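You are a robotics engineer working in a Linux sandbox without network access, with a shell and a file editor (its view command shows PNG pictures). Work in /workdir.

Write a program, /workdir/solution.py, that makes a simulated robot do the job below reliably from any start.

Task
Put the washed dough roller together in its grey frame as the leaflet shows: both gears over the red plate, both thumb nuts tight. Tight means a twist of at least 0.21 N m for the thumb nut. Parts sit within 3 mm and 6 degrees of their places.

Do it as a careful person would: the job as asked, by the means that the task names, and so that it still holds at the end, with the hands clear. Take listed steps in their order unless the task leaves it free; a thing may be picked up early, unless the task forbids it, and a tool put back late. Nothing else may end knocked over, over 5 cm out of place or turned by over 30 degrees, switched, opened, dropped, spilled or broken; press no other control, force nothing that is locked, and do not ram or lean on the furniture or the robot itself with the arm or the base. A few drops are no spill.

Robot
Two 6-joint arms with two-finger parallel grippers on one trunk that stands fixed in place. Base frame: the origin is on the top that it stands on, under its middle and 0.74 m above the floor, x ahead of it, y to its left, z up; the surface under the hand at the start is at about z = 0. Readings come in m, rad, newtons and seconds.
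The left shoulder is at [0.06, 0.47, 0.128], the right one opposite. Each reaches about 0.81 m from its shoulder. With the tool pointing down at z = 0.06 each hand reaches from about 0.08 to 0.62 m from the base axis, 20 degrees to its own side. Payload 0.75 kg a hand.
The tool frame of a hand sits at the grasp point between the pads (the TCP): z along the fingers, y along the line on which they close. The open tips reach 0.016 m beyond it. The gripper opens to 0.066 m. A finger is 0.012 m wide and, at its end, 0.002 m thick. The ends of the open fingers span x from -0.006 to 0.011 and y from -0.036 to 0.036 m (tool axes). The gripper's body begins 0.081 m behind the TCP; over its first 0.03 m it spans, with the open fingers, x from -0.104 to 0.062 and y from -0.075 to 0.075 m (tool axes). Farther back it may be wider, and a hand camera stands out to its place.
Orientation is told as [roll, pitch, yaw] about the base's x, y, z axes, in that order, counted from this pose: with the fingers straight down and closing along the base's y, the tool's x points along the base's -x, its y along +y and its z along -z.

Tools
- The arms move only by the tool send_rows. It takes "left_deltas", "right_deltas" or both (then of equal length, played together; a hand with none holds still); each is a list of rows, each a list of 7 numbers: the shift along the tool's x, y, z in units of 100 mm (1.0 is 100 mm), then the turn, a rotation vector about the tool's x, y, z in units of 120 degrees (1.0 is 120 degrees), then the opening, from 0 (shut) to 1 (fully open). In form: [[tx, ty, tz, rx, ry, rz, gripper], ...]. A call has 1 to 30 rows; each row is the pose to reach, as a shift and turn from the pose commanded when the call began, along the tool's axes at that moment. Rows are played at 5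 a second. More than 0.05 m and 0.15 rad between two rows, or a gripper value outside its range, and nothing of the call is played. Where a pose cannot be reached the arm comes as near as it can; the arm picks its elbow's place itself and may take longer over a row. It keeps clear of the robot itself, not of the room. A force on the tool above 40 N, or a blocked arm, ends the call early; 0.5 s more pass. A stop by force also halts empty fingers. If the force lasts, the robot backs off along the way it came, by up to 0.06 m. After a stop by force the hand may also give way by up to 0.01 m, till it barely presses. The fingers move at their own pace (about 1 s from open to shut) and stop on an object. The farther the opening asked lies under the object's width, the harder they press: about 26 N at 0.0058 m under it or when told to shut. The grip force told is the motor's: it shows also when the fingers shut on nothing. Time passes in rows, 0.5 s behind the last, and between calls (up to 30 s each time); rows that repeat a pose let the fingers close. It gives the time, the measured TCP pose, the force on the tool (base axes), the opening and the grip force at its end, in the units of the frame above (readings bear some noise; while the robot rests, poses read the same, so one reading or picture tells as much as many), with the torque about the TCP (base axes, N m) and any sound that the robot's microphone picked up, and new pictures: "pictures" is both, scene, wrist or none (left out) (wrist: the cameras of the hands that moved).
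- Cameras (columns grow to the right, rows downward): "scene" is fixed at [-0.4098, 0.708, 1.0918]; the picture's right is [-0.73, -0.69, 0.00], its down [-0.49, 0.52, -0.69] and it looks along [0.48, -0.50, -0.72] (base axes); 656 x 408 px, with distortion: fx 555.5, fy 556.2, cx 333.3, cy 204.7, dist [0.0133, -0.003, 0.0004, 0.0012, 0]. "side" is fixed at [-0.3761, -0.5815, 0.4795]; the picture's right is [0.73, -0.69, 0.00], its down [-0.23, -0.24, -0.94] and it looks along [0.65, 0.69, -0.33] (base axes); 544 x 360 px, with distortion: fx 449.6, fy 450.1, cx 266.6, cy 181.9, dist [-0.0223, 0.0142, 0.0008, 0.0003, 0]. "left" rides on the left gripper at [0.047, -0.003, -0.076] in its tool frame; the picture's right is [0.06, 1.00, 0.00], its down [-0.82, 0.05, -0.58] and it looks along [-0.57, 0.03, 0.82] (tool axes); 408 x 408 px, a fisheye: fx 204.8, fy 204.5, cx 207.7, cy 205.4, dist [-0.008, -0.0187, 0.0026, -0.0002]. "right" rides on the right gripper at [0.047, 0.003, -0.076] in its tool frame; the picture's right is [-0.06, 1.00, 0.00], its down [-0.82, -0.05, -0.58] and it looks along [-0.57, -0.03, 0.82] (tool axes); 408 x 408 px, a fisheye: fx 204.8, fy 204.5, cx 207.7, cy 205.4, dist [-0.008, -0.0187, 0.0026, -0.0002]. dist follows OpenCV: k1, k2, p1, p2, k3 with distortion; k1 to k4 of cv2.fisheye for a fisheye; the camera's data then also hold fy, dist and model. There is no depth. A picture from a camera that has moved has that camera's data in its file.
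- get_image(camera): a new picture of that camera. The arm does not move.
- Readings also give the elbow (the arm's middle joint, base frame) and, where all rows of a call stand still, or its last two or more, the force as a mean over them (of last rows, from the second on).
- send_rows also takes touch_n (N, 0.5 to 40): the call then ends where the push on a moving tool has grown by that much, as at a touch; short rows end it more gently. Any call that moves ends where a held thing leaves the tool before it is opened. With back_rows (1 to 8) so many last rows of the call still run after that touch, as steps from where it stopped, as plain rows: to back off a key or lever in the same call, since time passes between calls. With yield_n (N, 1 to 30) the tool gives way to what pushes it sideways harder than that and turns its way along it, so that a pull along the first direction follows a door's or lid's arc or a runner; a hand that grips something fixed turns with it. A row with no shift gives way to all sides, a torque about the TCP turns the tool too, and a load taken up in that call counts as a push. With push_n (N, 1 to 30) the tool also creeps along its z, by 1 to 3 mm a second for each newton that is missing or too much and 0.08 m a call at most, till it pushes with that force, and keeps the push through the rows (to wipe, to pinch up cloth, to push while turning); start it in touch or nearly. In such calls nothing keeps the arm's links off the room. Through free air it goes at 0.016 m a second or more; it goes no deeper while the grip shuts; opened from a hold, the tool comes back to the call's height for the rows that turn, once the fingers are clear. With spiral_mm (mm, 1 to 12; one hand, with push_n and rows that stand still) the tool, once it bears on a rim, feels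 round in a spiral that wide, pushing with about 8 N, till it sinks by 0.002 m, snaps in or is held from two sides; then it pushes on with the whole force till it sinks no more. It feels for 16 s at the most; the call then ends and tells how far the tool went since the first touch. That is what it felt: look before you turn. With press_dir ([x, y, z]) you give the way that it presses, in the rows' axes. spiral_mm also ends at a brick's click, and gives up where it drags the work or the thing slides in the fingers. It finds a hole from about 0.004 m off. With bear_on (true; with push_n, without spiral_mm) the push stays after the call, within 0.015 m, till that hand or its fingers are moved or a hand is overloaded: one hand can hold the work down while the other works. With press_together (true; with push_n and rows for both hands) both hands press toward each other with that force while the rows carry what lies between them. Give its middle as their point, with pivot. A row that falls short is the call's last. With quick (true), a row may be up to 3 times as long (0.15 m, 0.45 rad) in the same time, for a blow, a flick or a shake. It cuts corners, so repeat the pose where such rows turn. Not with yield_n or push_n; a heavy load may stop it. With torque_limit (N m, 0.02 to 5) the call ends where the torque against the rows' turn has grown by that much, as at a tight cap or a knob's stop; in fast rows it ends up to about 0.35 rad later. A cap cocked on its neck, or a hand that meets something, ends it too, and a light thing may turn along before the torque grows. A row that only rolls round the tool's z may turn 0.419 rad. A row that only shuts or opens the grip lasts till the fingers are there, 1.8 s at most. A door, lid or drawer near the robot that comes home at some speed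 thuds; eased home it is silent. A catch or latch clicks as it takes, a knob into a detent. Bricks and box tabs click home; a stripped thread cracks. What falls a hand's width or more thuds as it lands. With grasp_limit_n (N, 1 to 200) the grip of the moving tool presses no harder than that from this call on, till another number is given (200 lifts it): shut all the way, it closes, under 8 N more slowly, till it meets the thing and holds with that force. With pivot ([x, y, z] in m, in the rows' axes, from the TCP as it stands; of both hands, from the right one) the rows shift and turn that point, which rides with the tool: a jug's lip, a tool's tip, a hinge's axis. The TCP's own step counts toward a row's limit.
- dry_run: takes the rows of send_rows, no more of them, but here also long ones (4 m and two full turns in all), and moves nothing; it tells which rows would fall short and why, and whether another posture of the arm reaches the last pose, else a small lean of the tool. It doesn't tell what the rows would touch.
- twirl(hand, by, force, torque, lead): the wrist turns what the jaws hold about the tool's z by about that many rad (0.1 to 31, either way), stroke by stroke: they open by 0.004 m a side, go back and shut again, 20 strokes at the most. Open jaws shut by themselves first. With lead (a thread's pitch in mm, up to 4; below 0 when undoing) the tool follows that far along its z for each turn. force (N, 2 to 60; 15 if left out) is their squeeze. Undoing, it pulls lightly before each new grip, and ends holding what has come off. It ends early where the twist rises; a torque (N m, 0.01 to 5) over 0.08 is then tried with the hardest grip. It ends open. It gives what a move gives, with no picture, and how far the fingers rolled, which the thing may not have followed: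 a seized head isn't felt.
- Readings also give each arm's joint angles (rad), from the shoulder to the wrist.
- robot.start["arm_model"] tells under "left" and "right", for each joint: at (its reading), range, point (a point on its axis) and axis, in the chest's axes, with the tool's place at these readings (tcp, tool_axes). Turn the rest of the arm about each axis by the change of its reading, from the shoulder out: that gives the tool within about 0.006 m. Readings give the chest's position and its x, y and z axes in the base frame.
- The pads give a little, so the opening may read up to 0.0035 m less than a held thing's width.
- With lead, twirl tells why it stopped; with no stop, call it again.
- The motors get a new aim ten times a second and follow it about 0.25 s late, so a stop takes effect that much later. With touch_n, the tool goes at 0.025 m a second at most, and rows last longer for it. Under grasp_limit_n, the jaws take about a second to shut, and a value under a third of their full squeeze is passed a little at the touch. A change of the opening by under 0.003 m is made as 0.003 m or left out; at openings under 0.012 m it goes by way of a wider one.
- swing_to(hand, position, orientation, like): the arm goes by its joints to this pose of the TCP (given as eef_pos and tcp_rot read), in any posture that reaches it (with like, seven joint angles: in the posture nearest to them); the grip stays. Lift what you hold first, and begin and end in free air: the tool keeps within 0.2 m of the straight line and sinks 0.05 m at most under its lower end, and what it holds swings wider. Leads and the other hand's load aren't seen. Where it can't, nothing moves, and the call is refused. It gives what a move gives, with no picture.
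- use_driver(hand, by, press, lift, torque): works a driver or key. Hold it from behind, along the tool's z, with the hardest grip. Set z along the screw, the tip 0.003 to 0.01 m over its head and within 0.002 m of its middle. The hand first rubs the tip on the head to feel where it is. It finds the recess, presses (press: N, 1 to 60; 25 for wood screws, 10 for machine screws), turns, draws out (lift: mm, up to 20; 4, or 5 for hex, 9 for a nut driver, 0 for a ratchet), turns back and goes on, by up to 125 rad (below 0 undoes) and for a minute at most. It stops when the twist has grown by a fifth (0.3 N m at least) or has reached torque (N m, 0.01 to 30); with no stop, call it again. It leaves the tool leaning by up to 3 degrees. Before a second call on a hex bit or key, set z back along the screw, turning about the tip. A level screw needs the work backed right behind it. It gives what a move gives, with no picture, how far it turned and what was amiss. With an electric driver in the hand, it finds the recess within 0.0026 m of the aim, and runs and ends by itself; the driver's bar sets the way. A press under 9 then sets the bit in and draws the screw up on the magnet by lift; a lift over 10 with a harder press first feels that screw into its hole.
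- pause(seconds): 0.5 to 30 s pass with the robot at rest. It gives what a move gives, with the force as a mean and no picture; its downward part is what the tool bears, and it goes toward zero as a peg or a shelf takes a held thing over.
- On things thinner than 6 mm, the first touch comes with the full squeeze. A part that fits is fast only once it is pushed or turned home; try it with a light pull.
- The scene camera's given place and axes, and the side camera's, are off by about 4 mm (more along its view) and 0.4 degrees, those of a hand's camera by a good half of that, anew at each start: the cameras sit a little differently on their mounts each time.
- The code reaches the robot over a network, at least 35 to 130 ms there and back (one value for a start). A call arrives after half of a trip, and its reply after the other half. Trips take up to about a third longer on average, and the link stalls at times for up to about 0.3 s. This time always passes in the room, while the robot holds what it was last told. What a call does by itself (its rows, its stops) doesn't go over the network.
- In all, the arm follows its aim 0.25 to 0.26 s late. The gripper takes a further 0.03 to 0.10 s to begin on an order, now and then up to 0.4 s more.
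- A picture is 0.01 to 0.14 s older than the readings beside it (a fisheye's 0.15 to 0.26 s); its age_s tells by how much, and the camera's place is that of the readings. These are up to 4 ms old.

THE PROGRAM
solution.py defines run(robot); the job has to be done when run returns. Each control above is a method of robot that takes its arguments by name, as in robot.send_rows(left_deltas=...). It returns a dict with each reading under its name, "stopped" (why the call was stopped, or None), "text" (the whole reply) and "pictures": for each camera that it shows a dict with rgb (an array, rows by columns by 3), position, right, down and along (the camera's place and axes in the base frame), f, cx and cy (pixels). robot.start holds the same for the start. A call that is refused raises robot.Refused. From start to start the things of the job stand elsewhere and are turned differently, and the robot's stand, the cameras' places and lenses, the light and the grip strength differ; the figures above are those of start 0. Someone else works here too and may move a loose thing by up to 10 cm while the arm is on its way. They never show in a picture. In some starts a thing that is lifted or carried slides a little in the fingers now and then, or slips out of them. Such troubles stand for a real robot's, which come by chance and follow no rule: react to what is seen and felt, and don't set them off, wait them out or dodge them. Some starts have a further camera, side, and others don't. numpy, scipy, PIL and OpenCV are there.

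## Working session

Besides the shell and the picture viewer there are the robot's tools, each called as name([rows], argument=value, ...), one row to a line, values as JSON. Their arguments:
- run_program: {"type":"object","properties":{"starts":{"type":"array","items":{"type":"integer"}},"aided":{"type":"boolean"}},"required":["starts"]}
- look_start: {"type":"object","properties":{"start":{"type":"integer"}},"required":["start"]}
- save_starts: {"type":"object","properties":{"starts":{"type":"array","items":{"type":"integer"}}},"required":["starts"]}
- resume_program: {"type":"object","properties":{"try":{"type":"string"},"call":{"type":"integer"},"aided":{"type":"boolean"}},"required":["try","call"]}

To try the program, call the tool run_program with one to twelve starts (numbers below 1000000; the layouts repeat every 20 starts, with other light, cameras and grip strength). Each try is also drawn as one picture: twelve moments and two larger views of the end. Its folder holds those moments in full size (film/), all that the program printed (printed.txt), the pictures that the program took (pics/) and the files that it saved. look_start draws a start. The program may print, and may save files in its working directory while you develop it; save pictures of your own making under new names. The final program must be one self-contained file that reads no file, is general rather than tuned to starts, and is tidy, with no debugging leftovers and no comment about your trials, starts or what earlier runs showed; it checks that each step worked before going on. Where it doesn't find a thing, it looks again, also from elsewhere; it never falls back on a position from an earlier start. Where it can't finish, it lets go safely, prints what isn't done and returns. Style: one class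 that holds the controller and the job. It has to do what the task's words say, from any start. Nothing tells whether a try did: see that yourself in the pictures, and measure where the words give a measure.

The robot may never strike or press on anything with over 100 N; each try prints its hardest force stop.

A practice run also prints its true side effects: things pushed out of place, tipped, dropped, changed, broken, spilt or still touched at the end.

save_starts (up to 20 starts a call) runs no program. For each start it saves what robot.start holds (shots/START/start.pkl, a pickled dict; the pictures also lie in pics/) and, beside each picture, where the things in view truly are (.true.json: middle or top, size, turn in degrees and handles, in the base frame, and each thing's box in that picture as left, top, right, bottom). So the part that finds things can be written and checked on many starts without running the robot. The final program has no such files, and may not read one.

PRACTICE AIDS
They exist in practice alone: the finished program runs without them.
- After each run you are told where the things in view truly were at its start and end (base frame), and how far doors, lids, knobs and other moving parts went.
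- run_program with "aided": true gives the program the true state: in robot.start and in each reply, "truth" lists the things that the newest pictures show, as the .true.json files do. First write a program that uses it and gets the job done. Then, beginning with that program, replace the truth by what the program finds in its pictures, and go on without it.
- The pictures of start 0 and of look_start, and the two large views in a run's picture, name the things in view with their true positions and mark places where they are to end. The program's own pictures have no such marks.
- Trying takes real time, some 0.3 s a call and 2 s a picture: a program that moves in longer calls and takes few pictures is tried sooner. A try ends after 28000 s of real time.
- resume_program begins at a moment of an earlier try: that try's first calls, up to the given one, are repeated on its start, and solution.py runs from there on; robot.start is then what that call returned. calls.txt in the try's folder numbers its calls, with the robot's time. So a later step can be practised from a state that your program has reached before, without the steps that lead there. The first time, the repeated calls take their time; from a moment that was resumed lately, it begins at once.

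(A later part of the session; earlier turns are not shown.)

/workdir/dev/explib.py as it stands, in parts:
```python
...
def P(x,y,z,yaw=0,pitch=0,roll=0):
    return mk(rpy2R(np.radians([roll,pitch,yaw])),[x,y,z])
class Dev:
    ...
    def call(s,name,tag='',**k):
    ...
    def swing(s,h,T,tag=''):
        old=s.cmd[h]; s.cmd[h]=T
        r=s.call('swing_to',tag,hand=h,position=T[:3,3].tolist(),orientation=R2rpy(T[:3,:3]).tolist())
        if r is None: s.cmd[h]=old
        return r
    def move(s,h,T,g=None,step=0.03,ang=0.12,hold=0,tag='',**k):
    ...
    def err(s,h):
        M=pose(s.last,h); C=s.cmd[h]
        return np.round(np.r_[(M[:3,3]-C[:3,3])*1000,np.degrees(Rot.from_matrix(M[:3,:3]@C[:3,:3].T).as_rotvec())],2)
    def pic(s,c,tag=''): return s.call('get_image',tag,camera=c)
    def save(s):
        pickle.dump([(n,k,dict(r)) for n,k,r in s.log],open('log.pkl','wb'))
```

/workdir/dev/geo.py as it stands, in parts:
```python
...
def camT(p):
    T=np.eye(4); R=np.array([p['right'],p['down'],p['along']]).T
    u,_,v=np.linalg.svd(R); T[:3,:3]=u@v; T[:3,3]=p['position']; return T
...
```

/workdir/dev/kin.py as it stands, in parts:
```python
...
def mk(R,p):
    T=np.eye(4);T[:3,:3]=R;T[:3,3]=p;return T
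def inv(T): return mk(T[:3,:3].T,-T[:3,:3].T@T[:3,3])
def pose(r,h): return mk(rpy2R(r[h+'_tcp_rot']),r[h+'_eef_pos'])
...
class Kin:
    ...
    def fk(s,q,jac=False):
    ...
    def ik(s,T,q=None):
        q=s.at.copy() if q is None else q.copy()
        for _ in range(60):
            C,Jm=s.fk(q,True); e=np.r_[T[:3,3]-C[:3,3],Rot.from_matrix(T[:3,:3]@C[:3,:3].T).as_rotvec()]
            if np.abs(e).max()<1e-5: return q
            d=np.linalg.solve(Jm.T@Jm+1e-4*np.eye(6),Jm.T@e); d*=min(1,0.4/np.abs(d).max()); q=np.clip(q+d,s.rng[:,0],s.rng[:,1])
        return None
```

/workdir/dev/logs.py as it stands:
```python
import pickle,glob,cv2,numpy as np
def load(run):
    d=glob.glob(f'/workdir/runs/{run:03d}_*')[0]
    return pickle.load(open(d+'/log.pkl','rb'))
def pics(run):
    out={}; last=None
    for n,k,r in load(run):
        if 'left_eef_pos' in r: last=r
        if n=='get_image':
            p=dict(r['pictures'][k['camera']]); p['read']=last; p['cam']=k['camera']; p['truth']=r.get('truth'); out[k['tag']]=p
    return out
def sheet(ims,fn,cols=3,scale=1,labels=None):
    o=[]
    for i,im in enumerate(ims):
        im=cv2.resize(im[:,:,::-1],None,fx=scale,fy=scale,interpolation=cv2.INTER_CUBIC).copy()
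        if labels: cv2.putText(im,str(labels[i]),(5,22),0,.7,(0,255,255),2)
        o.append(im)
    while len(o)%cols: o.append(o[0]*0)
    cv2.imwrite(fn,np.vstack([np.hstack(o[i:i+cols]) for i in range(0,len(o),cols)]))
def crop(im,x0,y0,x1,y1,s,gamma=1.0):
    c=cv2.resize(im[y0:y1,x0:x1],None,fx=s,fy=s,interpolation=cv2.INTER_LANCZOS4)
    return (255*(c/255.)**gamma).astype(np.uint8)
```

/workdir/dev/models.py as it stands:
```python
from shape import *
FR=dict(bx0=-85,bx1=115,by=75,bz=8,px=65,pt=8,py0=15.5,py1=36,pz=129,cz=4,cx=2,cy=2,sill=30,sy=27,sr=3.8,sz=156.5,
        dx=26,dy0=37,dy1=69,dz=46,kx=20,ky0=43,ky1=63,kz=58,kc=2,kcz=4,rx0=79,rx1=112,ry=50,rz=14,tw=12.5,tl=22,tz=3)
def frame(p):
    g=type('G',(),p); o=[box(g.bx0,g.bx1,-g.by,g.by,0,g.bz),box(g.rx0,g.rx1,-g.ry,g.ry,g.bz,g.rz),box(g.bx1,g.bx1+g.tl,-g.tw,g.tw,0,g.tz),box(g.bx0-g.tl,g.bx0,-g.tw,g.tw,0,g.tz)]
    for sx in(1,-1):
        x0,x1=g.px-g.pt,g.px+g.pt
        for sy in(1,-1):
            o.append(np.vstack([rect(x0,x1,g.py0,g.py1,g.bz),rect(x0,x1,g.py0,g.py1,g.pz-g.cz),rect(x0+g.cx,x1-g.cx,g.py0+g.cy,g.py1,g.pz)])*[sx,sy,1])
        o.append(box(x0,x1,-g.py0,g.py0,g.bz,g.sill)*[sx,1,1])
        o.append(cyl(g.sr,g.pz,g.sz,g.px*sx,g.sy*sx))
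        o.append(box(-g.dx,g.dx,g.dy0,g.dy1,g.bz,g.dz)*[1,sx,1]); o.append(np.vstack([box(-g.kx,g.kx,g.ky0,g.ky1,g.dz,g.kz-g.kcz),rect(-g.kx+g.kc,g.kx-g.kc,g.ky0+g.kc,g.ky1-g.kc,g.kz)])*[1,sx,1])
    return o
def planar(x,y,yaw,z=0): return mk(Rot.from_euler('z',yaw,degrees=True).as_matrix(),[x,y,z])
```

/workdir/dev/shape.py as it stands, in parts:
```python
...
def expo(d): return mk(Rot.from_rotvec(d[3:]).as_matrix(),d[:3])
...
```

```bash
cd /workdir/dev; cat > t5.py <<'E'
from models import *; from logs import *; from kin import *
from scipy.optimize import least_squares
np.set_printoptions(suppress=True,linewidth=200,precision=2)
L=load(3); st=L[0][2]; P=pics(3); res=pickle.load(open('fr3b.pkl','rb')); K=list(res)
kin={h:Kin(st,h) for h in('left','right')}
Mc={'right':mk(Rot.from_rotvec([-.470,-.497,1.574]).as_matrix(),[.0473,.003,-.0757]),'left':mk(Rot.from_rotvec([-.489,-.460,1.458]).as_matrix(),[.0468,-.0029,-.0766])}
def grav(k,q):
    T,Jm=k.fk(q,True); g=np.array([0,0,-9.81]); 
    pw=T[:3,3]-0.2*T[:3,2]; cg=T[:3,3]-.11*T[:3,2]-.01*T[:3,0]
    A=Jm[3:].T; 
    Tt=np.eye(4);Pp=[]
    for i in range(6):
        Pp.append(Tt[:3,:3]@k.pt[i]+Tt[:3,3]); R=Rot.from_rotvec(k.ax[i]*(q[i]-k.at[i])).as_matrix(); Tt=Tt@mk(R,k.pt[i]-R@k.pt[i])
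    ms=[(0.8,1,Pp[1]+.7*(Pp[2]-Pp[1])),(0.75,2,(Pp[2]+pw)/2),(0.75,5,cg)]
    return np.array([sum(m*A[j]@np.cross(c-Pp[j],g) for m,l,c in ms if l>=j) for j in range(6)])
Q={}
for k in K:
    h=P[k]['cam']; q=np.array(P[k]['read'][h+'_joint angles'])[J]; Q[k]=kin[h].ik(camT(P[k])@inv(Mc[h]),q)
def f(x,show=False):
    F=planar(x[0],x[1],x[2],x[3]); out=[]
    for k in K:
        h=P[k]['cam']; y=x[4:22] if h=='left' else x[22:40]; q=Q[k]; tau=grav(kin[h],q)
        C=kin[h].fk(q+y[:6]+y[6:12]*tau)@Mc[h]@expo(y[12:18]); D=inv(C)@F@inv(res[k])
        e=np.r_[D[:3,3]*1e3,Rot.from_matrix(D[:3,:3]).as_rotvec()*300]; out.append(e)
        if show:
            qt=kin[h].ik(F@inv(res[k])@inv(Mc[h]@expo(y[12:18])),q); print(k,q,e,'dq',(qt-q)*1e3,'tau',tau)
    for y in(x[4:22],x[22:40]): out.append(np.r_[y[:6]/.03,y[6:12]/.02,y[12:15]/.002,y[15:]/.005]*.5)
    return np.concatenate(out)
x=least_squares(f,np.r_[.277,.018,-90,0,np.zeros(36)],x_scale='jac').x
f(x,True); print(x[:4]*[1e3,1e3,1,1e3]); print(x[4:22]*1e3); print(x[22:]*1e3)
E
python3 t5.py
```

```text
R0 [ 1.08  0.76  0.56 -0.    1.86  1.08] [-0.35  0.   -0.8  -0.32  0.01  0.34] dq [  8.28  -3.91   2.88 -30.23 -15.44  52.22] tau [ 0.    8.26  3.21  0.06  0.01 -0.  ]
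R1 [ 1.04  0.51  1.04 -0.    1.62  1.05] [ 0.14 -0.05 -0.07  0.12 -0.2  -0.21] dq [  7.82   1.03  -4.28 -29.51 -11.53  50.8 ] tau [ 0.    7.34  3.33  0.06  0.02 -0.  ]
R3 [ 1.31  0.29  1.38 -0.26  1.43  1.33] [-0.07  0.27  0.49 -0.04  0.06  0.02] dq [  6.32  -0.27  -2.35 -29.59 -14.14  49.59] tau [ 0.    6.2   3.34  0.23  0.04 -0.  ]
R4 [ 1.55  0.01  1.96 -0.48  1.05  1.43] [ 0.02 -0.07 -0.13 -0.34  0.44  0.23] dq [  8.25  -1.52  -1.52 -30.97 -14.88  51.97] tau [0.   4.43 3.19 0.3  0.06 0.  ]
R5 [ 1.27 -0.27  2.19 -0.21  0.9   0.59] [ 0.13  0.02 -0.11  0.02 -0.28  0.06] dq [  8.22  -1.25  -2.93 -30.31 -12.65  52.52] tau [ 0.    2.93  3.38  0.13  0.25 -0.  ]
R6 [ 0.7  -0.18  2.16  0.43  0.89 -1.1 ] [ 0.9   0.69  0.37  0.99 -0.83 -0.46] dq [ 13.45  -2.06  -3.21 -37.58 -14.81  62.15] tau [ 0.    3.39  3.26 -0.24  0.17 -0.  ]
R7 [ 0.49 -0.08  2.43  1.19  0.75 -2.  ] [-0.22 -0.34 -0.6  -0.3   0.05 -0.23] dq [  4.6   -1.14  -0.7  -27.55 -11.54  45.74] tau [ 0.    3.31  2.6  -0.33 -0.21 -0.  ]
R8 [ 0.97  0.08  1.61 -0.    1.43 -0.6 ] [-0.1  -0.22 -0.16 -0.07  0.12 -0.31] dq [  7.12  -1.48  -1.55 -29.56 -13.88  49.26] tau [ 0.    5.07  3.36 -0.04  0.07 -0.  ]
R9 [ 1.07  0.29  1.34 -0.    1.51 -0.51] [ 0.19 -0.25  0.04 -0.46  0.01  0.05] dq [  7.57  -1.72  -0.12 -28.77 -15.77  50.86] tau [ 0.    6.26  3.38 -0.03  0.07 -0.  ]
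R10 [ 1.12  0.52  1.02 -0.    1.62 -0.45] [ 0.01  0.11 -0.08 -0.37  0.29  0.13] dq [  7.28  -0.21  -2.83 -28.08 -13.66  50.31] tau [ 0.    7.44  3.36 -0.03  0.05  0.  ]
R11 [ 0.71  0.23  1.53  0.18  1.39 -1.6 ] [-0.86 -0.33  0.52 -0.21  0.95  0.26] dq [  7.29   3.83  -6.64 -28.41 -10.33  49.14] tau [ 0.    5.8   3.26 -0.19 -0.   -0.  ]
R12 [0.91 0.77 0.54 0.   1.87 0.9 ] [ 0.22  0.32  0.34  0.89 -0.54  0.21] dq [  6.52   5.82 -12.01 -27.5   -6.84  51.79] tau [ 0.    8.31  3.22  0.05  0.02 -0.  ]
L0 [ 1.    0.37  1.25 -0.    1.54  1.  ] [-0.56 -0.12 -0.5   0.01 -0.45  0.14] dq [ -6.39   3.    -4.11  21.95 -20.06   7.95] tau [ 0.    6.63  3.34  0.06  0.03 -0.  ]
L1 [ 1.28 -0.22  2.14 -0.2   0.92  0.59] [ 0.3  -0.78  0.09  0.01  0.37  0.  ] dq [ -7.4    1.91   1.33  19.27 -23.18  10.09] tau [ 0.    3.23  3.36  0.13  0.24 -0.  ]
L2 [ 0.76 -0.11  2.1   0.4   0.89 -1.03] [-0.15  0.96 -0.48 -0.44  0.62  0.33] dq [ -6.96  -0.3   -2.31  22.95 -20.95  11.01] tau [ 0.    3.79  3.26 -0.23  0.18 -0.  ]
L3 [ 1.02  0.19  1.48 -0.    1.47 -0.56] [-0.54  0.61 -0.38  0.77 -0.11 -0.29] dq [ -6.1    3.13  -4.77  22.1  -16.09  10.14] tau [ 0.    5.7   3.35 -0.04  0.06  0.  ]
L4 [ 1.1   0.42  1.16 -0.    1.58 -0.47] [ 0.18 -0.82  0.27 -0.35 -0.63 -0.17] dq [ -8.88   0.36   3.27  24.83 -24.35   5.83] tau [ 0.    6.95  3.36 -0.03  0.05  0.  ]
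L5 [ 0.77  0.33  1.39  0.17  1.44 -1.53] [ 0.33  0.37 -0.49  0.12 -0.16  0.15] dq [ -7.8    2.92  -4.55  23.63 -18.14   7.58] tau [ 0.    6.37  3.27 -0.18 -0.01  0.  ]
L9 [ 1.17 -0.02  2.   -0.    1.16 -0.16] [ 0.27 -0.13  0.91  0.35  0.47 -0.17] dq [ -8.07   5.3   -1.27  21.1  -22.44   9.27] tau [ 0.    4.17  3.1  -0.01  0.07 -0.  ]
L11 [ 1.25  0.28  1.66 -0.    1.21  1.25] [ 0.19 -0.13  0.61 -0.47 -0.04  0.05] dq [ -7.81   2.28   0.8   19.79 -22.98   8.12] tau [ 0.    5.94  3.1   0.06  0.02 -0.  ]
[274.55  18.4  -90.07   1.84]
[ -7.6    2.65   8.69  22.13 -20.79   7.95   0.    -0.08  -3.07 -10.88  -2.66  -0.15   0.44  -0.41   0.47   0.04   2.13   1.07]
[  7.54  -2.11  -0.05 -29.47 -13.22  50.73   0.     0.29  -0.76  -0.32  -1.34  -0.55   0.02   2.17  -3.17  -2.92   2.4    3.4 ]
```

```bash
cd /workdir/dev; cat > t6.py <<'E'
from logs import *; from kin import *
np.set_printoptions(suppress=True,linewidth=200,precision=2)
L=load(3); st=L[0][2]; kin={h:Kin(st,h) for h in('left','right')}
h='left'; prev=None
for n,k,r in L:
    if n=='send_rows' and 'left_deltas' in k and 'out of reach' not in r['text']:
        q=np.array(r[h+'_joint angles'])[J]; qc=kin[h].ik(k['cmd'][h],q); T,Jm=kin[h].fk(q,True)
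        tau=Jm.T@np.r_[r[h+'_ft_force'],r[h+'_torque']]
        if prev is not None: print('dq',((q-prev)*1e3).round(0),'err',((q-qc)*1e3).round(0),'tau',tau)
        prev=q
E
python3 t6.py | head -42
```

```text
dq [ 923.  609. -488.    4. -128.  922.] err [-4.  4. 19.  1. -7. -7.] tau [ 0.27  2.41  5.62  0.18  3.29 -0.09]
dq [   2.    2.  127.   -2. -131.    3.] err [-2. 12.  4. -1. -1. -4.] tau [-0.12 -1.8  -3.31  0.02 -1.5  -0.02]
dq [   0.    2. -117.    0.  126.    0.] err [ -2.   8.  29.  -1. -12.  -4.] tau [-0.44  2.74  4.86 -0.14  2.42 -0.02]
dq [ 274. -618.  793. -171. -475. -460.] err [-6. 21.  1.  5.  8.  2.] tau [ 0.   -0.7  -4.16 -0.26 -2.09  0.04]
dq [  11.   35.  216.  -33. -270.   55.] err [ 5. -4.  0.  3. 10. -3.] tau [ 0.13 -1.8  -2.25 -0.06 -0.3   0.04]
dq [  -4.  -35. -204.   28.  267.  -55.] err [ 1. 21. 13. -0.  5.  2.] tau [0.26 2.81 2.8  0.34 0.11 0.  ]
dq [ -517.    63.   -54.   508.   -23. -1430.] err [ 0. -0. 19. -5. -7.  3.] tau [ 1.26  1.28  4.78 -0.29  2.27 -0.04]
dq [  -7.   76.  209.   71. -270. -136.] err [-7. -3. -2. -2. 11. -3.] tau [ 0.61 -1.07 -0.43  0.45  0.09  0.11]
dq [   7.  -45. -216.  -68.  274.  133.] err [ 0. 31. 12. -2. -3. -0.] tau [-0.3   2.74  3.06 -0.66  0.41  0.  ]
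dq [ 250.  342. -503. -333.  424.  336.] err [-4. -1. 19.  2. -6. -6.] tau [-0.14  1.71  5.1  -0.04  2.73 -0.05]
dq [   2.    7.  103.   -4. -117.    4.] err [-2.  0. -4. -2.  9. -2.] tau [-0.26 -2.36 -2.73 -0.11 -0.48 -0.03]
dq [   0.    0. -101.    0.  117.    2.] err [-2.  6. 21. -2. -6.  0.] tau [-0.11  1.87  4.47  0.07  2.13  0.05]
dq [  75.  227. -341.    0.  110.   73.] err [ -5.  -6.  36.  -2. -13.  -4.] tau [ 0.12  1.81  5.48  0.1   3.75 -0.03]
dq [   5.    2.  124.    0. -128.    5.] err [ 0.  8.  7. -2.  0.  1.] tau [-0.01 -1.79 -3.12  0.02 -1.46 -0.04]
dq [  -2.    1. -125.    0.  126.    2.] err [ -2.  -3.  35.  -2. -15.   3.] tau [-0.1   2.3   5.87  0.05  3.82 -0.  ]
dq [ -324.   -89.   169.   171.   -80. -1014.] err [  6.  43. -15.  -5.   1.  10.] tau [-0.21 -0.54 -4.94  0.25 -4.01 -0.01]
dq [  -4.   -5.  190.    2. -187.  -40.] err [  2.  30. -13.  -4.   8.   4.] tau [-0.21 -1.69 -4.2   0.27 -2.14  0.01]
dq [   0.    2. -162.    0.  181.   30.] err [ 2. 40. 13. -3. -5. -0.] tau [ 0.17  2.88  2.64 -0.23  0.34 -0.  ]
dq [ 189. -684.  740. -169.  -75. 2691.] err [-4. 24. -6.  1. -1. -9.] tau [-0.05 -0.37 -3.83 -0.17 -2.5  -0.06]
dq [   0.   59.  312.    1. -385.    2.] err [-4. -3.  2.  2.  5. -7.] tau [ 0.15 -1.31 -1.95 -0.    0.03 -0.02]
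dq [   8.  -68. -286.   -1.  382.   10.] err [ 4. 15. 20.  1. -4.  3.] tau [-0.29  1.67  2.11 -0.2  -0.32 -0.02]
dq [-219.  106. -112.   -2.   -5. -220.] err [ 9. -8. 22. -1.  6.  7.] tau [0.06 1.03 4.13 0.14 2.22 0.06]
dq [ -13.   88.  274.    0. -379.  -12.] err [-4. -7.  3. -1.  7. -4.] tau [ 0.1  -1.57 -2.17  0.12 -0.07  0.03]
dq [   0.  -60. -275.    0.  368.    0.] err [-4. 20. 21. -1. -5. -5.] tau [-0.45  1.75  1.92 -0.27 -0.24  0.01]
dq [  302.   -89.    56.    -2.    14. -1258.] err [-4. 22. -4. -2. -1.  6.] tau [-0.26 -0.29 -3.55 -0.11 -2.31  0.04]
dq [   4.   67.  305.    0. -387.   -4.] err [ 0.  2. -0. -2.  1.  2.] tau [ 0.6  -1.2  -2.23  0.54 -0.19  0.04]
dq [   1.  -70. -274.   -1.  375.    0.] err [  1.  19.  27.  -3. -13.   2.] tau [-0.22  1.7   2.08 -0.18 -0.29 -0.06]
dq [ 123.  211. -236.    1.    7.  124.] err [-1. -5. 19. -2.  1.  2.] tau [-0.46  1.29  4.51 -0.28  1.98 -0.03]
dq [   5.   87.  267.    0. -365.    2.] err [ 4.  1. -0. -2.  3.  3.] tau [ 0.11 -1.84 -2.38  0.09 -0.27 -0.02]
dq [  -2.  -57. -260.   -1.  353.    0.] err [  2.  25.  26.  -3. -11.   4.] tau [-0.21  2.33  2.07 -0.11 -0.35 -0.05]
dq [  32.   68. -118.    3.   24. 1352.] err [ 1.  3. 11. -1.  1. -4.] tau [-0.28  1.37  4.81 -0.1   2.36 -0.03]
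dq [   3.  124.  319.   -2. -455.    4.] err [  4.   9. -10.  -3.   3.   0.] tau [ 0.05 -1.76 -2.35  0.09 -0.39  0.05]
dq [  -7.  -96. -314.    2.  450.   -4.] err [-3. 31. 16. -1. -4. -4.] tau [ 0.51  2.28  2.2   0.22 -0.07  0.02]
dq [  52.  178. -265.    0.   64.   53.] err [-8.  0. 19. -1.  0. -9.] tau [-0.16  1.4   5.01 -0.15  2.83 -0.04]
dq [   9.   85.  296.    0. -396.    7.] err [  1.   8. -18.  -1.  14.  -1.] tau [-0.27 -2.51 -2.5  -0.2  -0.32 -0.03]
dq [   2.  -49. -295.    0.  388.    3.] err [ 3. 36. 20. -1. -8.  1.] tau [-0.37  2.83  2.49 -0.19  0.1   0.05]
dq [-525.  220. -377.   -2.  129. -525.] err [  4.  -8.  41.  -3. -14.   2.] tau [-0.13  2.38  5.85 -0.09  3.88  0.  ]
dq [  -6.   30.  370.    0. -410.   -5.] err [-2. -2. 15. -3. -2. -3.] tau [ 0.54 -2.09 -2.36  0.13 -0.61  0.01]
dq [  -1.    3. -401.    0.  424.    1.] err [-3. 25. 10. -3.  0. -2.] tau [-0.42  3.03  4.53 -0.25  2.36  0.01]
dq [ 101.  217.   14.    2. -220.   96.] err [ -72. -303.  644.   -1. -294.  -75.] tau [-0.2  -2.15 -6.48 -0.13 -4.84 -0.03]
```

```bash
cd /workdir; cat > dev/e2.py <<'E'
import sys; sys.path.insert(0,'/workdir/dev')
from kin import Kin,J
np.set_printoptions(suppress=True,linewidth=200,precision=3)
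def run(robot):
    d=Dev(robot); K={h:Kin(robot.start,h) for h in('left','right')}
    Q=lambda h:np.array(d.last[h+'_joint angles'])[J]
    def go(h,v,zs=.2,hold=2):
        T=P(*v); up=d.cmd[h].copy()
        if up[2,3]<zs: up[2,3]=zs; d.move(h,up)
        up=T.copy(); up[2,3]=max(up[2,3],zs); d.move(h,up)
        r=d.move(h,T,hold=hold); print(h,v,d.err(h),'REACH' if 'out of reach' in r['text'] else '')
    try:
        d.swing('right',P(0.33,-0.35,0.25))
        h='left'; d.swing(h,P(.28,.09,.2)); q0=K[h].ik(d.cmd[h],Q(h))
        seq=list(range(0,45,5))+list(range(45,-45,-5))+list(range(-45,46,5))+[40,35,30,25,20,22,24,26,28,30,32,34,36,38,40,42,44,46,48,50]
        for a in seq:
            qc=q0+a*1e-3*np.array([.4,1,-1,.5,.6,.5]); d.move(h,K[h].fk(qc),tag='hyst')
            qm=K[h].ik(pose(d.last,h),qc); print(a,((qm-q0)*1e3).round(1),'err',((qm-qc)*1e3).round(1),d.last['left_ft_force'])
        for t in(1,3):
            d.call('pause',seconds=t); qm=K[h].ik(pose(d.last,h),qc); print('pause',((qm-qc)*1e3).round(1))
        for g in(.75,.5,.25,0,1):
            d.move('right',d.cmd['right'],g=g,hold=4); print(g,d.last['right_gripper_width'],d.last['right_finger_force']); d.pic('right',f'F{g}')
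        # gripper views
        d.move('left',P(.25,.16,.25)); d.move('right',P(.25,-.03,.30,90,-50))
        for i,v in enumerate([(0,0),(90,0),(-90,0),(-45,0),(-180,0),(-90,-45),(-90,-80)]):
            d.move('left',P(.25,.15,.25 if v[1]==0 else .29,*v),hold=2); print(v,d.err('left')); d.pic('right',f'G{i}')
        d.move('left',P(.3,.4,.25,-30))
        V=[(.35,-.29,.05,90,-50),(.33,-.27,.06,70,-35),(.28,-.23,.045,20,-50),(.30,-.24,.05,45,-45),(.36,-.19,.075,0,0),(.19,-.21,.035,90,-45),(.20,-.16,.05,0,0),(.125,-.18,.045,90,-45),(.14,-.17,.07,60,-20),
           (.45,-.19,.04,70,-30),(.49,-.30,.045,30,-45),(.50,-.33,.045,90,-45)]
        for i,v in enumerate(V):
            go('right',v,.11); d.pic('right',f'P{i}')
        V=[(.49,-.1,.17,20,-25)]
        for i,v in enumerate(V):
            go('right',v,.17); d.pic('right',f'Q{i}')
    finally: d.save()
E
cat dev/explib.py dev/e2.py > solution.py
```

```text
(no output)
```

run_program(starts=[0], aided=true)

```text
start 0: the program ran to its end; ended at 184 s after 148 calls; force stops 0; side effects: none; picture: runs/004_start0/film.png
truly, at the start (base frame, m): lower bearing block middle [0.151, 0.135, 0.009], turned 105.0 degrees; lower bearing block middle [0.443, -0.132, 0.009], turned 74.0 degrees; middle bearing block middle [0.109, -0.023, 0.021], turned -29.0 degrees; middle bearing block middle [0.127, -0.113, 0.021], turned 94.0 degrees; upper bearing block middle [0.138, 0.071, 0.019], turned 54.0 degrees; upper bearing block middle [0.512, -0.27, 0.019], turned 116.0 degrees; handwheel roller middle [0.142, 0.269, 0.036], turned -76.0 degrees; plain roller middle [0.227, 0.299, 0.036], turned -76.0 degrees; dough chute middle [0.396, 0.149, 0.017], turned -129.0 degrees; dough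 chute middle [0.35, -0.195, 0.017], turned -93.0 degrees; bridge bar middle [0.412, -0.015, 0.006], turned -87.0 degrees; thumb nut middle [0.599, 0.288, 0.008], turned 32.0 degrees; thumb nut middle [0.188, -0.162, 0.008], turned 17.0 degrees; dough roller leaflet middle [0.577, 0.006, 0.133], turned -90.0 degrees; roller rest middle [0.181, 0.294, 0.02], turned -76.0 degrees
truly, at the end (base frame, m): lower bearing block middle [0.151, 0.135, 0.009], turned 105.0 degrees; lower bearing block middle [0.443, -0.132, 0.009], turned 74.0 degrees; middle bearing block middle [0.109, -0.023, 0.021], turned -29.0 degrees; middle bearing block middle [0.127, -0.113, 0.021], turned 94.0 degrees; upper bearing block middle [0.138, 0.071, 0.019], turned 54.0 degrees; upper bearing block middle [0.512, -0.27, 0.019], turned 116.0 degrees; handwheel roller middle [0.142, 0.269, 0.036], turned -76.0 degrees; plain roller middle [0.227, 0.299, 0.036], turned -76.0 degrees; dough chute middle [0.396, 0.149, 0.017], turned -129.0 degrees; dough chute middle [0.35, -0.195, 0.017], turned -93.0 degrees; bridge bar middle [0.412, -0.015, 0.006], turned -87.0 degrees; thumb nut middle [0.599, 0.288, 0.008], turned 32.0 degrees; thumb nut middle [0.188, -0.162, 0.008], turned 17.0 degrees; dough roller leaflet middle [0.577, 0.006, 0.133], turned -90.0 degrees; roller rest middle [0.181, 0.294, 0.02], turned -76.0 degrees
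 -8.5, 4.1]
30 [ 11.2  50.6 -21.8  11.   15.2  16.6] err [-0.8 20.6  8.2 -4.  -2.8  1.6] [4.3, -6.4, 2.0]
32 [ 11.2  50.6 -21.8  11.   15.2  16.6] err [-1.6 18.6 10.2 -5.  -4.   0.6] [0.9, 0.3, -0.4]
34 [ 11.2  50.6 -21.8  11.   15.2  16.6] err [-2.4 16.6 12.2 -6.  -5.2 -0.4] [0.3, 0.7, -0.8]
36 [ 15.4  50.9 -22.6  11.2  15.6  20.8] err [ 1.  14.9 13.4 -6.8 -6.   2.8] [-4.7, 9.7, -6.0]
38 [ 15.4  50.9 -22.6  11.2  15.6  20.8] err [ 0.2 12.9 15.4 -7.8 -7.2  1.8] [-4.6, 10.1, -6.6]
40 [ 14.4  51.6 -28.6  13.6  24.6  18.8] err [-1.6 11.6 11.4 -6.4  0.6 -1.2] [-6.3, 10.0, -5.6]
42 [ 14.9  49.9 -27.4  12.9  22.4  19.3] err [-1.9  7.9 14.6 -8.1 -2.8 -1.7] [-7.5, 14.3, -8.9]
44 [ 15.2  50.  -29.3  13.9  22.4  19.7] err [-2.4  6.  14.7 -8.1 -4.  -2.3] [-8.3, 16.2, -7.6]
46 [ 16.5  51.7 -33.6  13.1  24.5  21.1] err [-1.9  5.7 12.4 -9.9 -3.1 -1.9] [-8.0, 15.4, -7.7]
48 [ 16.7  56.2 -37.4  26.8  27.9  21.2] err [-2.5  8.2 10.6  2.8 -0.9 -2.8] [-9.2, 14.5, -6.8]
50 [ 17.3  54.8 -36.   22.9  26.9  22.7] err [-2.7  4.8 14.  -2.1 -3.1 -2.3] [-6.2, 11.6, -3.4]
pause [-2.7  4.8 14.  -2.1 -3.1 -2.3]
pause [-2.7  4.8 14.  -2.1 -3.1 -2.3]
0.75 0.0499 0.1
0.5 0.033 0.1
0.25 0.017 0.0
0 0.0 20.2
1 0.0659 0.0
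(0, 0) [ 0.    1.8  -7.1   0.86  0.52  0.11]
(90, 0) [-0.1   1.8  -6.1   1.03  0.51 -0.1 ]
(-90, 0) [ 0.2   0.6  -6.    0.57  0.4   0.22]
(-45, 0) [ 0.1   1.   -6.    0.69  0.45  0.02]
(-180, 0) [ 0.4   1.   -6.    0.69  0.4   0.09]
(-90, -45) [ 3.2  -1.8  -9.7   1.17  0.7  -0.69]
(-90, -80) [ 1.4  -0.5  -3.3   0.7   0.07 -0.18]
right (0.35, -0.29, 0.05, 90, -50) [ 0.5  -0.2  -0.3   0.02  0.04  0.23] 
right (0.33, -0.27, 0.06, 70, -35) [-1.2   0.6   0.8   0.04  0.09  0.37] 
right (0.28, -0.23, 0.045, 20, -50) [ 1.    0.1  -0.8   0.2   0.42  0.28] 
right (0.3, -0.24, 0.05, 45, -45) [-0.9   0.1  38.3   0.2  -0.09 -2.41] REACH
right (0.36, -0.19, 0.075, 0, 0) [ 0.3  -0.6  37.    0.05 -0.17 -1.83] 
right (0.19, -0.21, 0.035, 90, -45) [-0.7   3.1  36.4   0.32 -0.17 -1.7 ] 
right (0.2, -0.16, 0.05, 0, 0) [ 1.4   3.8  37.   -0.12 -0.17 -1.6 ] 
right (0.125, -0.18, 0.045, 90, -45) [-0.2   7.3  37.4   0.38 -0.05 -1.63] 
right (0.14, -0.17, 0.07, 60, -20) [ 1.3   5.8  34.3   0.13 -0.33 -2.21] 
right (0.45, -0.19, 0.04, 70, -30) [-0.3  -5.6  34.7  -0.34  0.02 -1.99] 
right (0.49, -0.3, 0.045, 30, -45) [-4.7  -4.   35.9   0.45  0.02 -1.4 ] 
right (0.5, -0.33, 0.045, 90, -45) [-6.4  -5.5  35.6  -0.02  0.   -1.82] 
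right (0.49, -0.1, 0.17, 20, -25) [ 1.7  -8.2  27.5  -0.36  0.26 -1.9 ]
```

```bash
cd /workdir; cat runs/004*/printed.txt | cut -c1-200
```

```text
0 [-1.7  3.3 -0.2 -0.8  2.2 -3.7] err [-1.7  3.3 -0.2 -0.8  2.2 -3.7] [2.8, -2.7, 7.3]
5 [-1.3  3.8  0.5 -0.8  1.1 -3.3] err [-3.3 -1.2  5.5 -3.3 -1.9 -5.8] [2.5, -4.0, 6.7]
10 [ 2.6 10.9  0.4 -1.2  0.8 -1.5] err [-1.4  0.9 10.4 -6.2 -5.2 -6.5] [-2.5, 6.4, -0.2]
15 [ 2.5 24.2 -8.4  7.  12.4  6.2] err [-3.5  9.2  6.6 -0.5  3.4 -1.3] [-8.6, 15.2, -8.3]
20 [ 5.  25.6 -9.6  7.1 12.   9.8] err [-3.   5.6 10.4 -2.9  0.  -0.2] [-7.8, 14.5, -6.5]
25 [  4.8  28.  -11.3  10.9  14.8   9.5] err [-5.2  3.  13.7 -1.6 -0.2 -3. ] [-8.2, 16.1, -7.6]
30 [  8.8  32.3 -14.    9.9  17.1  13.5] err [-3.2  2.3 16.  -5.1 -0.9 -1.5] [-6.9, 13.2, -5.3]
35 [ 10.8  42.  -22.8  13.5  20.3  17.3] err [-3.2  7.  12.2 -4.  -0.7 -0.2] [-7.9, 15.4, -6.6]
40 [ 13.1  49.7 -31.3  14.4  23.8  19.6] err [-2.9  9.7  8.7 -5.6 -0.2 -0.4] [-8.2, 15.0, -7.8]
45 [ 15.7  52.3 -35.7  18.4  28.8  22.2] err [-2.3  7.3  9.3 -4.1  1.8 -0.3] [-8.2, 16.6, -7.9]
40 [ 15.9  53.  -36.6  20.1  30.1  22.4] err [-0.1 13.   3.4  0.1  6.1  2.4] [-5.3, 10.1, -3.5]
35 [ 15.2  53.2 -36.5  15.7  27.3  21.8] err [ 1.2 18.2 -1.5 -1.8  6.3  4.3] [2.7, -3.7, 4.4]
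30 [ 15.1  53.4 -36.8  15.7  27.4  21.6] err [ 3.1 23.4 -6.8  0.7  9.4  6.6] [2.5, -5.7, 3.0]
25 [ 12.3  53.5 -37.5  15.6  28.1  18.8] err [  2.3  28.5 -12.5   3.1  13.1   6.3] [3.7, -9.8, 5.2]
20 [ 12.3  52.  -29.   10.   20.5  13.8] err [ 4.3 32.  -9.   0.   8.5  3.8] [7.7, -14.2, 5.8]
15 [  7.   53.  -22.9   9.9  13.4  10.4] err [ 1.  38.  -7.9  2.4  4.4  2.9] [7.8, -15.5, 5.5]
10 [  3.5  51.1 -15.2   9.6   9.9   6.8] err [-0.5 41.1 -5.2  4.6  3.9  1.8] [9.1, -16.6, 4.6]
5 [  2.8  47.3 -13.4  10.1   8.7   5.1] err [ 0.8 42.3 -8.4  7.6  5.7  2.6] [9.0, -18.1, 5.0]
0 [ 3.3 40.9 -4.3  0.9  4.3  6.9] err [ 3.3 40.9 -4.3  0.9  4.3  6.9] [8.9, -17.2, 5.0]
-5 [ 1.5 35.6 -1.1  1.8  4.6  5.2] err [ 3.5 40.6 -6.1  4.3  7.6  7.7] [8.5, -15.4, 3.8]
-10 [-2.1 28.8  5.9  0.5  0.3 -1.4] err [ 1.9 38.8 -4.1  5.5  6.3  3.6] [8.5, -17.3, 6.4]
-15 [-2.1 21.6 15.9 -8.1 -7.5  0. ] err [ 3.9 36.6  0.9 -0.6  1.5  7.5] [9.9, -16.0, 3.7]
-20 [-3.  19.  17.7 -8.2 -6.7 -0.9] err [ 5.  39.  -2.3  1.8  5.3  9.1] [8.5, -15.8, 4.2]
-25 [ -7.2  13.7  23.8  -7.1 -11.5  -5.1] err [ 2.8 38.7 -1.2  5.4  3.5  7.4] [8.4, -17.0, 5.5]
-30 [ -8.4   9.7  29.4 -14.3 -15.  -11. ] err [ 3.6 39.7 -0.6  0.7  3.   4. ] [9.5, -16.1, 5.4]
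-35 [-11.7   4.3  34.6 -15.1 -17.6 -13.2] err [ 2.3 39.3 -0.4  2.4  3.4  4.3] [5.8, -11.9, 2.3]
-40 [-12.8  -1.6  38.8 -13.4 -20.7 -14.3] err [ 3.2 38.4 -1.2  6.6  3.3  5.7] [9.7, -16.1, 4.2]
-45 [-14.4  -8.2  44.5 -22.2 -22.8 -15.6] err [ 3.6 36.8 -0.5  0.3  4.2  6.9] [8.8, -14.7, 5.8]
-40 [-13.8  -7.9  44.4 -23.8 -24.  -13.9] err [ 2.2 32.1  4.4 -3.8  0.   6.1] [5.2, -9.0, 1.4]
-35 [-13.8  -7.9  44.4 -23.8 -24.  -13.9] err [ 0.2 27.1  9.4 -6.3 -3.   3.6] [4.6, -8.5, 1.6]
-30 [-14.   -7.7  44.1 -13.4 -19.9 -15.5] err [-2.  22.3 14.1  1.6 -1.9 -0.5] [-3.9, 8.6, -8.6]
-25 [-13.6  -8.1  43.3 -12.4 -20.4 -15.2] err [-3.6 16.9 18.3  0.1 -5.4 -2.7] [-4.6, 9.1, -8.3]
-20 [-10.6  -8.1  41.2 -12.7 -19.7 -12.2] err [-2.6 11.9 21.2 -2.7 -7.7 -2.2] [-4.0, 8.1, -5.6]
-15 [ -6.   -8.   35.7 -11.6 -16.   -7.7] err [ 0.   7.  20.7 -4.1 -7.  -0.2] [-7.4, 13.1, -7.4]
-10 [-4.3 -4.2 24.3 -9.7 -9.5 -6.1] err [-0.3  5.8 14.3 -4.7 -3.5 -1.1] [-7.4, 14.4, -7.8]
-5 [-2.1  0.9 17.7 -4.5 -5.  -4.1] err [-0.1  5.9 12.7 -2.  -2.  -1.6] [-9.0, 15.8, -7.4]
0 [ 0.3  1.7 19.6 -5.5 -5.9 -2.7] err [ 0.3  1.7 19.6 -5.5 -5.9 -2.7] [-6.1, 13.3, -4.9]
5 [ 0.8 11.9  9.9  0.9 -1.6 -2.3] err [-1.2  6.9 14.9 -1.6 -4.6 -4.8] [-7.8, 15.5, -7.4]
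10 [ 3.  13.7  9.3  0.8 -0.6 -1.2] err [-1.   3.7 19.3 -4.2 -6.6 -6.2] [-7.5, 15.4, -7.1]
15 [ 4.8 23.5 -2.6  5.1  8.6  6.5] err [-1.2  8.5 12.4 -2.4 -0.4 -1. ] [-7.5, 13.6, -4.8]
20 [ 5.2 23.1 -2.4  7.8  8.   6.9] err [-2.8  3.1 17.6 -2.2 -4.  -3.1] [-7.2, 14.1, -7.9]
25 [ 6.6 23.5 -2.   7.9  7.1  8.3] err [-3.4 -1.5 23.  -4.6 -7.9 -4.2] [-6.5, 13.2, -5.9]
30 [  8.2  35.6 -17.5  12.   17.5   9.8] err [-3.8  5.6 12.5 -3.  -0.5 -5.2] [-8.1, 16.2, -7.3]
35 [ 10.4  37.8 -16.8  13.4  16.4  12. ] err [-3.6  2.8 18.2 -4.1 -4.6 -5.5] [-7.1, 14.1, -6.3]
40 [ 12.   47.9 -26.5  15.9  21.8  14.5] err [-4.   7.9 13.5 -4.1 -2.2 -5.5] [-9.4, 16.3, -7.4]
45 [ 13.7  50.6 -31.2  16.   23.8  16.2] err [-4.3  5.6 13.8 -6.5 -3.2 -6.3] [-7.1, 16.7, -7.7]
40 [ 13.8  50.9 -31.7  16.   24.   16.3] err [-2.2 10.9  8.3 -4.   0.  -3.7] [-3.9, 9.0, -4.0]
35 [ 13.1  50.3 -30.7  17.7  24.6  15.5] err [-0.9 15.3  4.3  0.2  3.6 -2. ] [-6.1, 9.9, -5.4]
30 [ 10.1  51.4 -32.8  16.8  22.9  12.7] err [-1.9 21.4 -2.8  1.8  4.9 -2.3] [5.0, -10.2, 5.4]
25 [ 10.   51.2 -28.1  11.3  20.   12.5] err [ 0.  26.2 -3.1 -1.2  5.  -0. ] [6.7, -10.5, 5.3]
20 [ 10.5  50.4 -23.   10.9  16.5  12.9] err [ 2.5 30.4 -3.   0.9  4.5  2.9] [7.4, -13.3, 4.7]
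22 [ 10.2  52.  -24.5  11.6  19.2  12.6] err [ 1.4 30.  -2.5  0.6  6.   1.6] [7.1, -13.2, 5.5]
24 [ 10.6  50.  -21.3  10.9  15.2  14. ] err [ 1.  26.   2.7 -1.1  0.8  2. ] [7.3, -13.6, 4.7]
26 [ 10.6  50.  -21.3  10.9  15.2  14. ] err [ 0.2 24.   4.7 -2.1 -0.4  1. ] [7.9, -11.4, 4.6]
28 [ 10.5  50.5 -21.4  10.9  14.8  13.9] err [-0.7 22.5  6.6 -3.1 -2.  -0.1] [6.1, -8.5, 4.1]
30 [ 11.2  50.6 -21.8  11.   15.2  16.6] err [-0.8 20.6  8.2 -4.  -2.8  1.6] [4.3, -6.4, 2.0]
32 [ 11.2  50.6 -21.8  11.   15.2  16.6] err [-1.6 18.6 10.2 -5.  -4.   0.6] [0.9, 0.3, -0.4]
34 [ 11.2  50.6 -21.8  11.   15.2  16.6] err [-2.4 16.6 12.2 -6.  -5.2 -0.4] [0.3, 0.7, -0.8]
36 [ 15.4  50.9 -22.6  11.2  15.6  20.8] err [ 1.  14.9 13.4 -6.8 -6.   2.8] [-4.7, 9.7, -6.0]
38 [ 15.4  50.9 -22.6  11.2  15.6  20.8] err [ 0.2 12.9 15.4 -7.8 -7.2  1.8] [-4.6, 10.1, -6.6]
40 [ 14.4  51.6 -28.6  13.6  24.6  18.8] err [-1.6 11.6 11.4 -6.4  0.6 -1.2] [-6.3, 10.0, -5.6]
42 [ 14.9  49.9 -27.4  12.9  22.4  19.3] err [-1.9  7.9 14.6 -8.1 -2.8 -1.7] [-7.5, 14.3, -8.9]
44 [ 15.2  50.  -29.3  13.9  22.4  19.7] err [-2.4  6.  14.7 -8.1 -4.  -2.3] [-8.3, 16.2, -7.6]
46 [ 16.5  51.7 -33.6  13.1  24.5  21.1] err [-1.9  5.7 12.4 -9.9 -3.1 -1.9] [-8.0, 15.4, -7.7]
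48 [ 16.7  56.2 -37.4  26.8  27.9  21.2] err [-2.5  8.2 10.6  2.8 -0.9 -2.8] [-9.2, 14.5, -6.8]
50 [ 17.3  54.8 -36.   22.9  26.9  22.7] err [-2.7  4.8 14.  -2.1 -3.1 -2.3] [-6.2, 11.6, -3.4]
pause [-2.7  4.8 14.  -2.1 -3.1 -2.3]
pause [-2.7  4.8 14.  -2.1 -3.1 -2.3]
0.75 0.0499 0.1
0.5 0.033 0.1
0.25 0.017 0.0
0 0.0 20.2
1 0.0659 0.0
(0, 0) [ 0.    1.8  -7.1   0.86  0.52  0.11]
(90, 0) [-0.1   1.8  -6.1   1.03  0.51 -0.1 ]
(-90, 0) [ 0.2   0.6  -6.    0.57  0.4   0.22]
(-45, 0) [ 0.1   1.   -6.    0.69  0.45  0.02]
(-180, 0) [ 0.4   1.   -6.    0.69  0.4   0.09]
(-90, -45) [ 3.2  -1.8  -9.7   1.17  0.7  -0.69]
(-90, -80) [ 1.4  -0.5  -3.3   0.7   0.07 -0.18]
right (0.35, -0.29, 0.05, 90, -50) [ 0.5  -0.2  -0.3   0.02  0.04  0.23] 
right (0.33, -0.27, 0.06, 70, -35) [-1.2   0.6   0.8   0.04  0.09  0.37] 
right (0.28, -0.23, 0.045, 20, -50) [ 1.    0.1  -0.8   0.2   0.42  0.28] 
right (0.3, -0.24, 0.05, 45, -45) [-0.9   0.1  38.3   0.2  -0.09 -2.41] REACH
right (0.36, -0.19, 0.075, 0, 0) [ 0.3  -0.6  37.    0.05 -0.17 -1.83] 
right (0.19, -0.21, 0.035, 90, -45) [-0.7   3.1  36.4   0.32 -0.17 -1.7 ] 
right (0.2, -0.16, 0.05, 0, 0) [ 1.4   3.8  37.   -0.12 -0.17 -1.6 ] 
right (0.125, -0.18, 0.045, 90, -45) [-0.2   7.3  37.4   0.38 -0.05 -1.63] 
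right (0.14, -0.17, 0.07, 60, -20) [ 1.3   5.8  34.3   0.13 -0.33 -2.21] 
right (0.45, -0.19, 0.04, 70, -30) [-0.3  -5.6  34.7  -0.34  0.02 -1.99] 
right (0.49, -0.3, 0.045, 30, -45) [-4.7  -4.   35.9   0.45  0.02 -1.4 ] 
right (0.5, -0.33, 0.045, 90, -45) [-6.4  -5.5  35.6  -0.02  0.   -1.82] 
right (0.49, -0.1, 0.17, 20, -25) [ 1.7  -8.2  27.5  -0.36  0.26 -1.9 ] 
```

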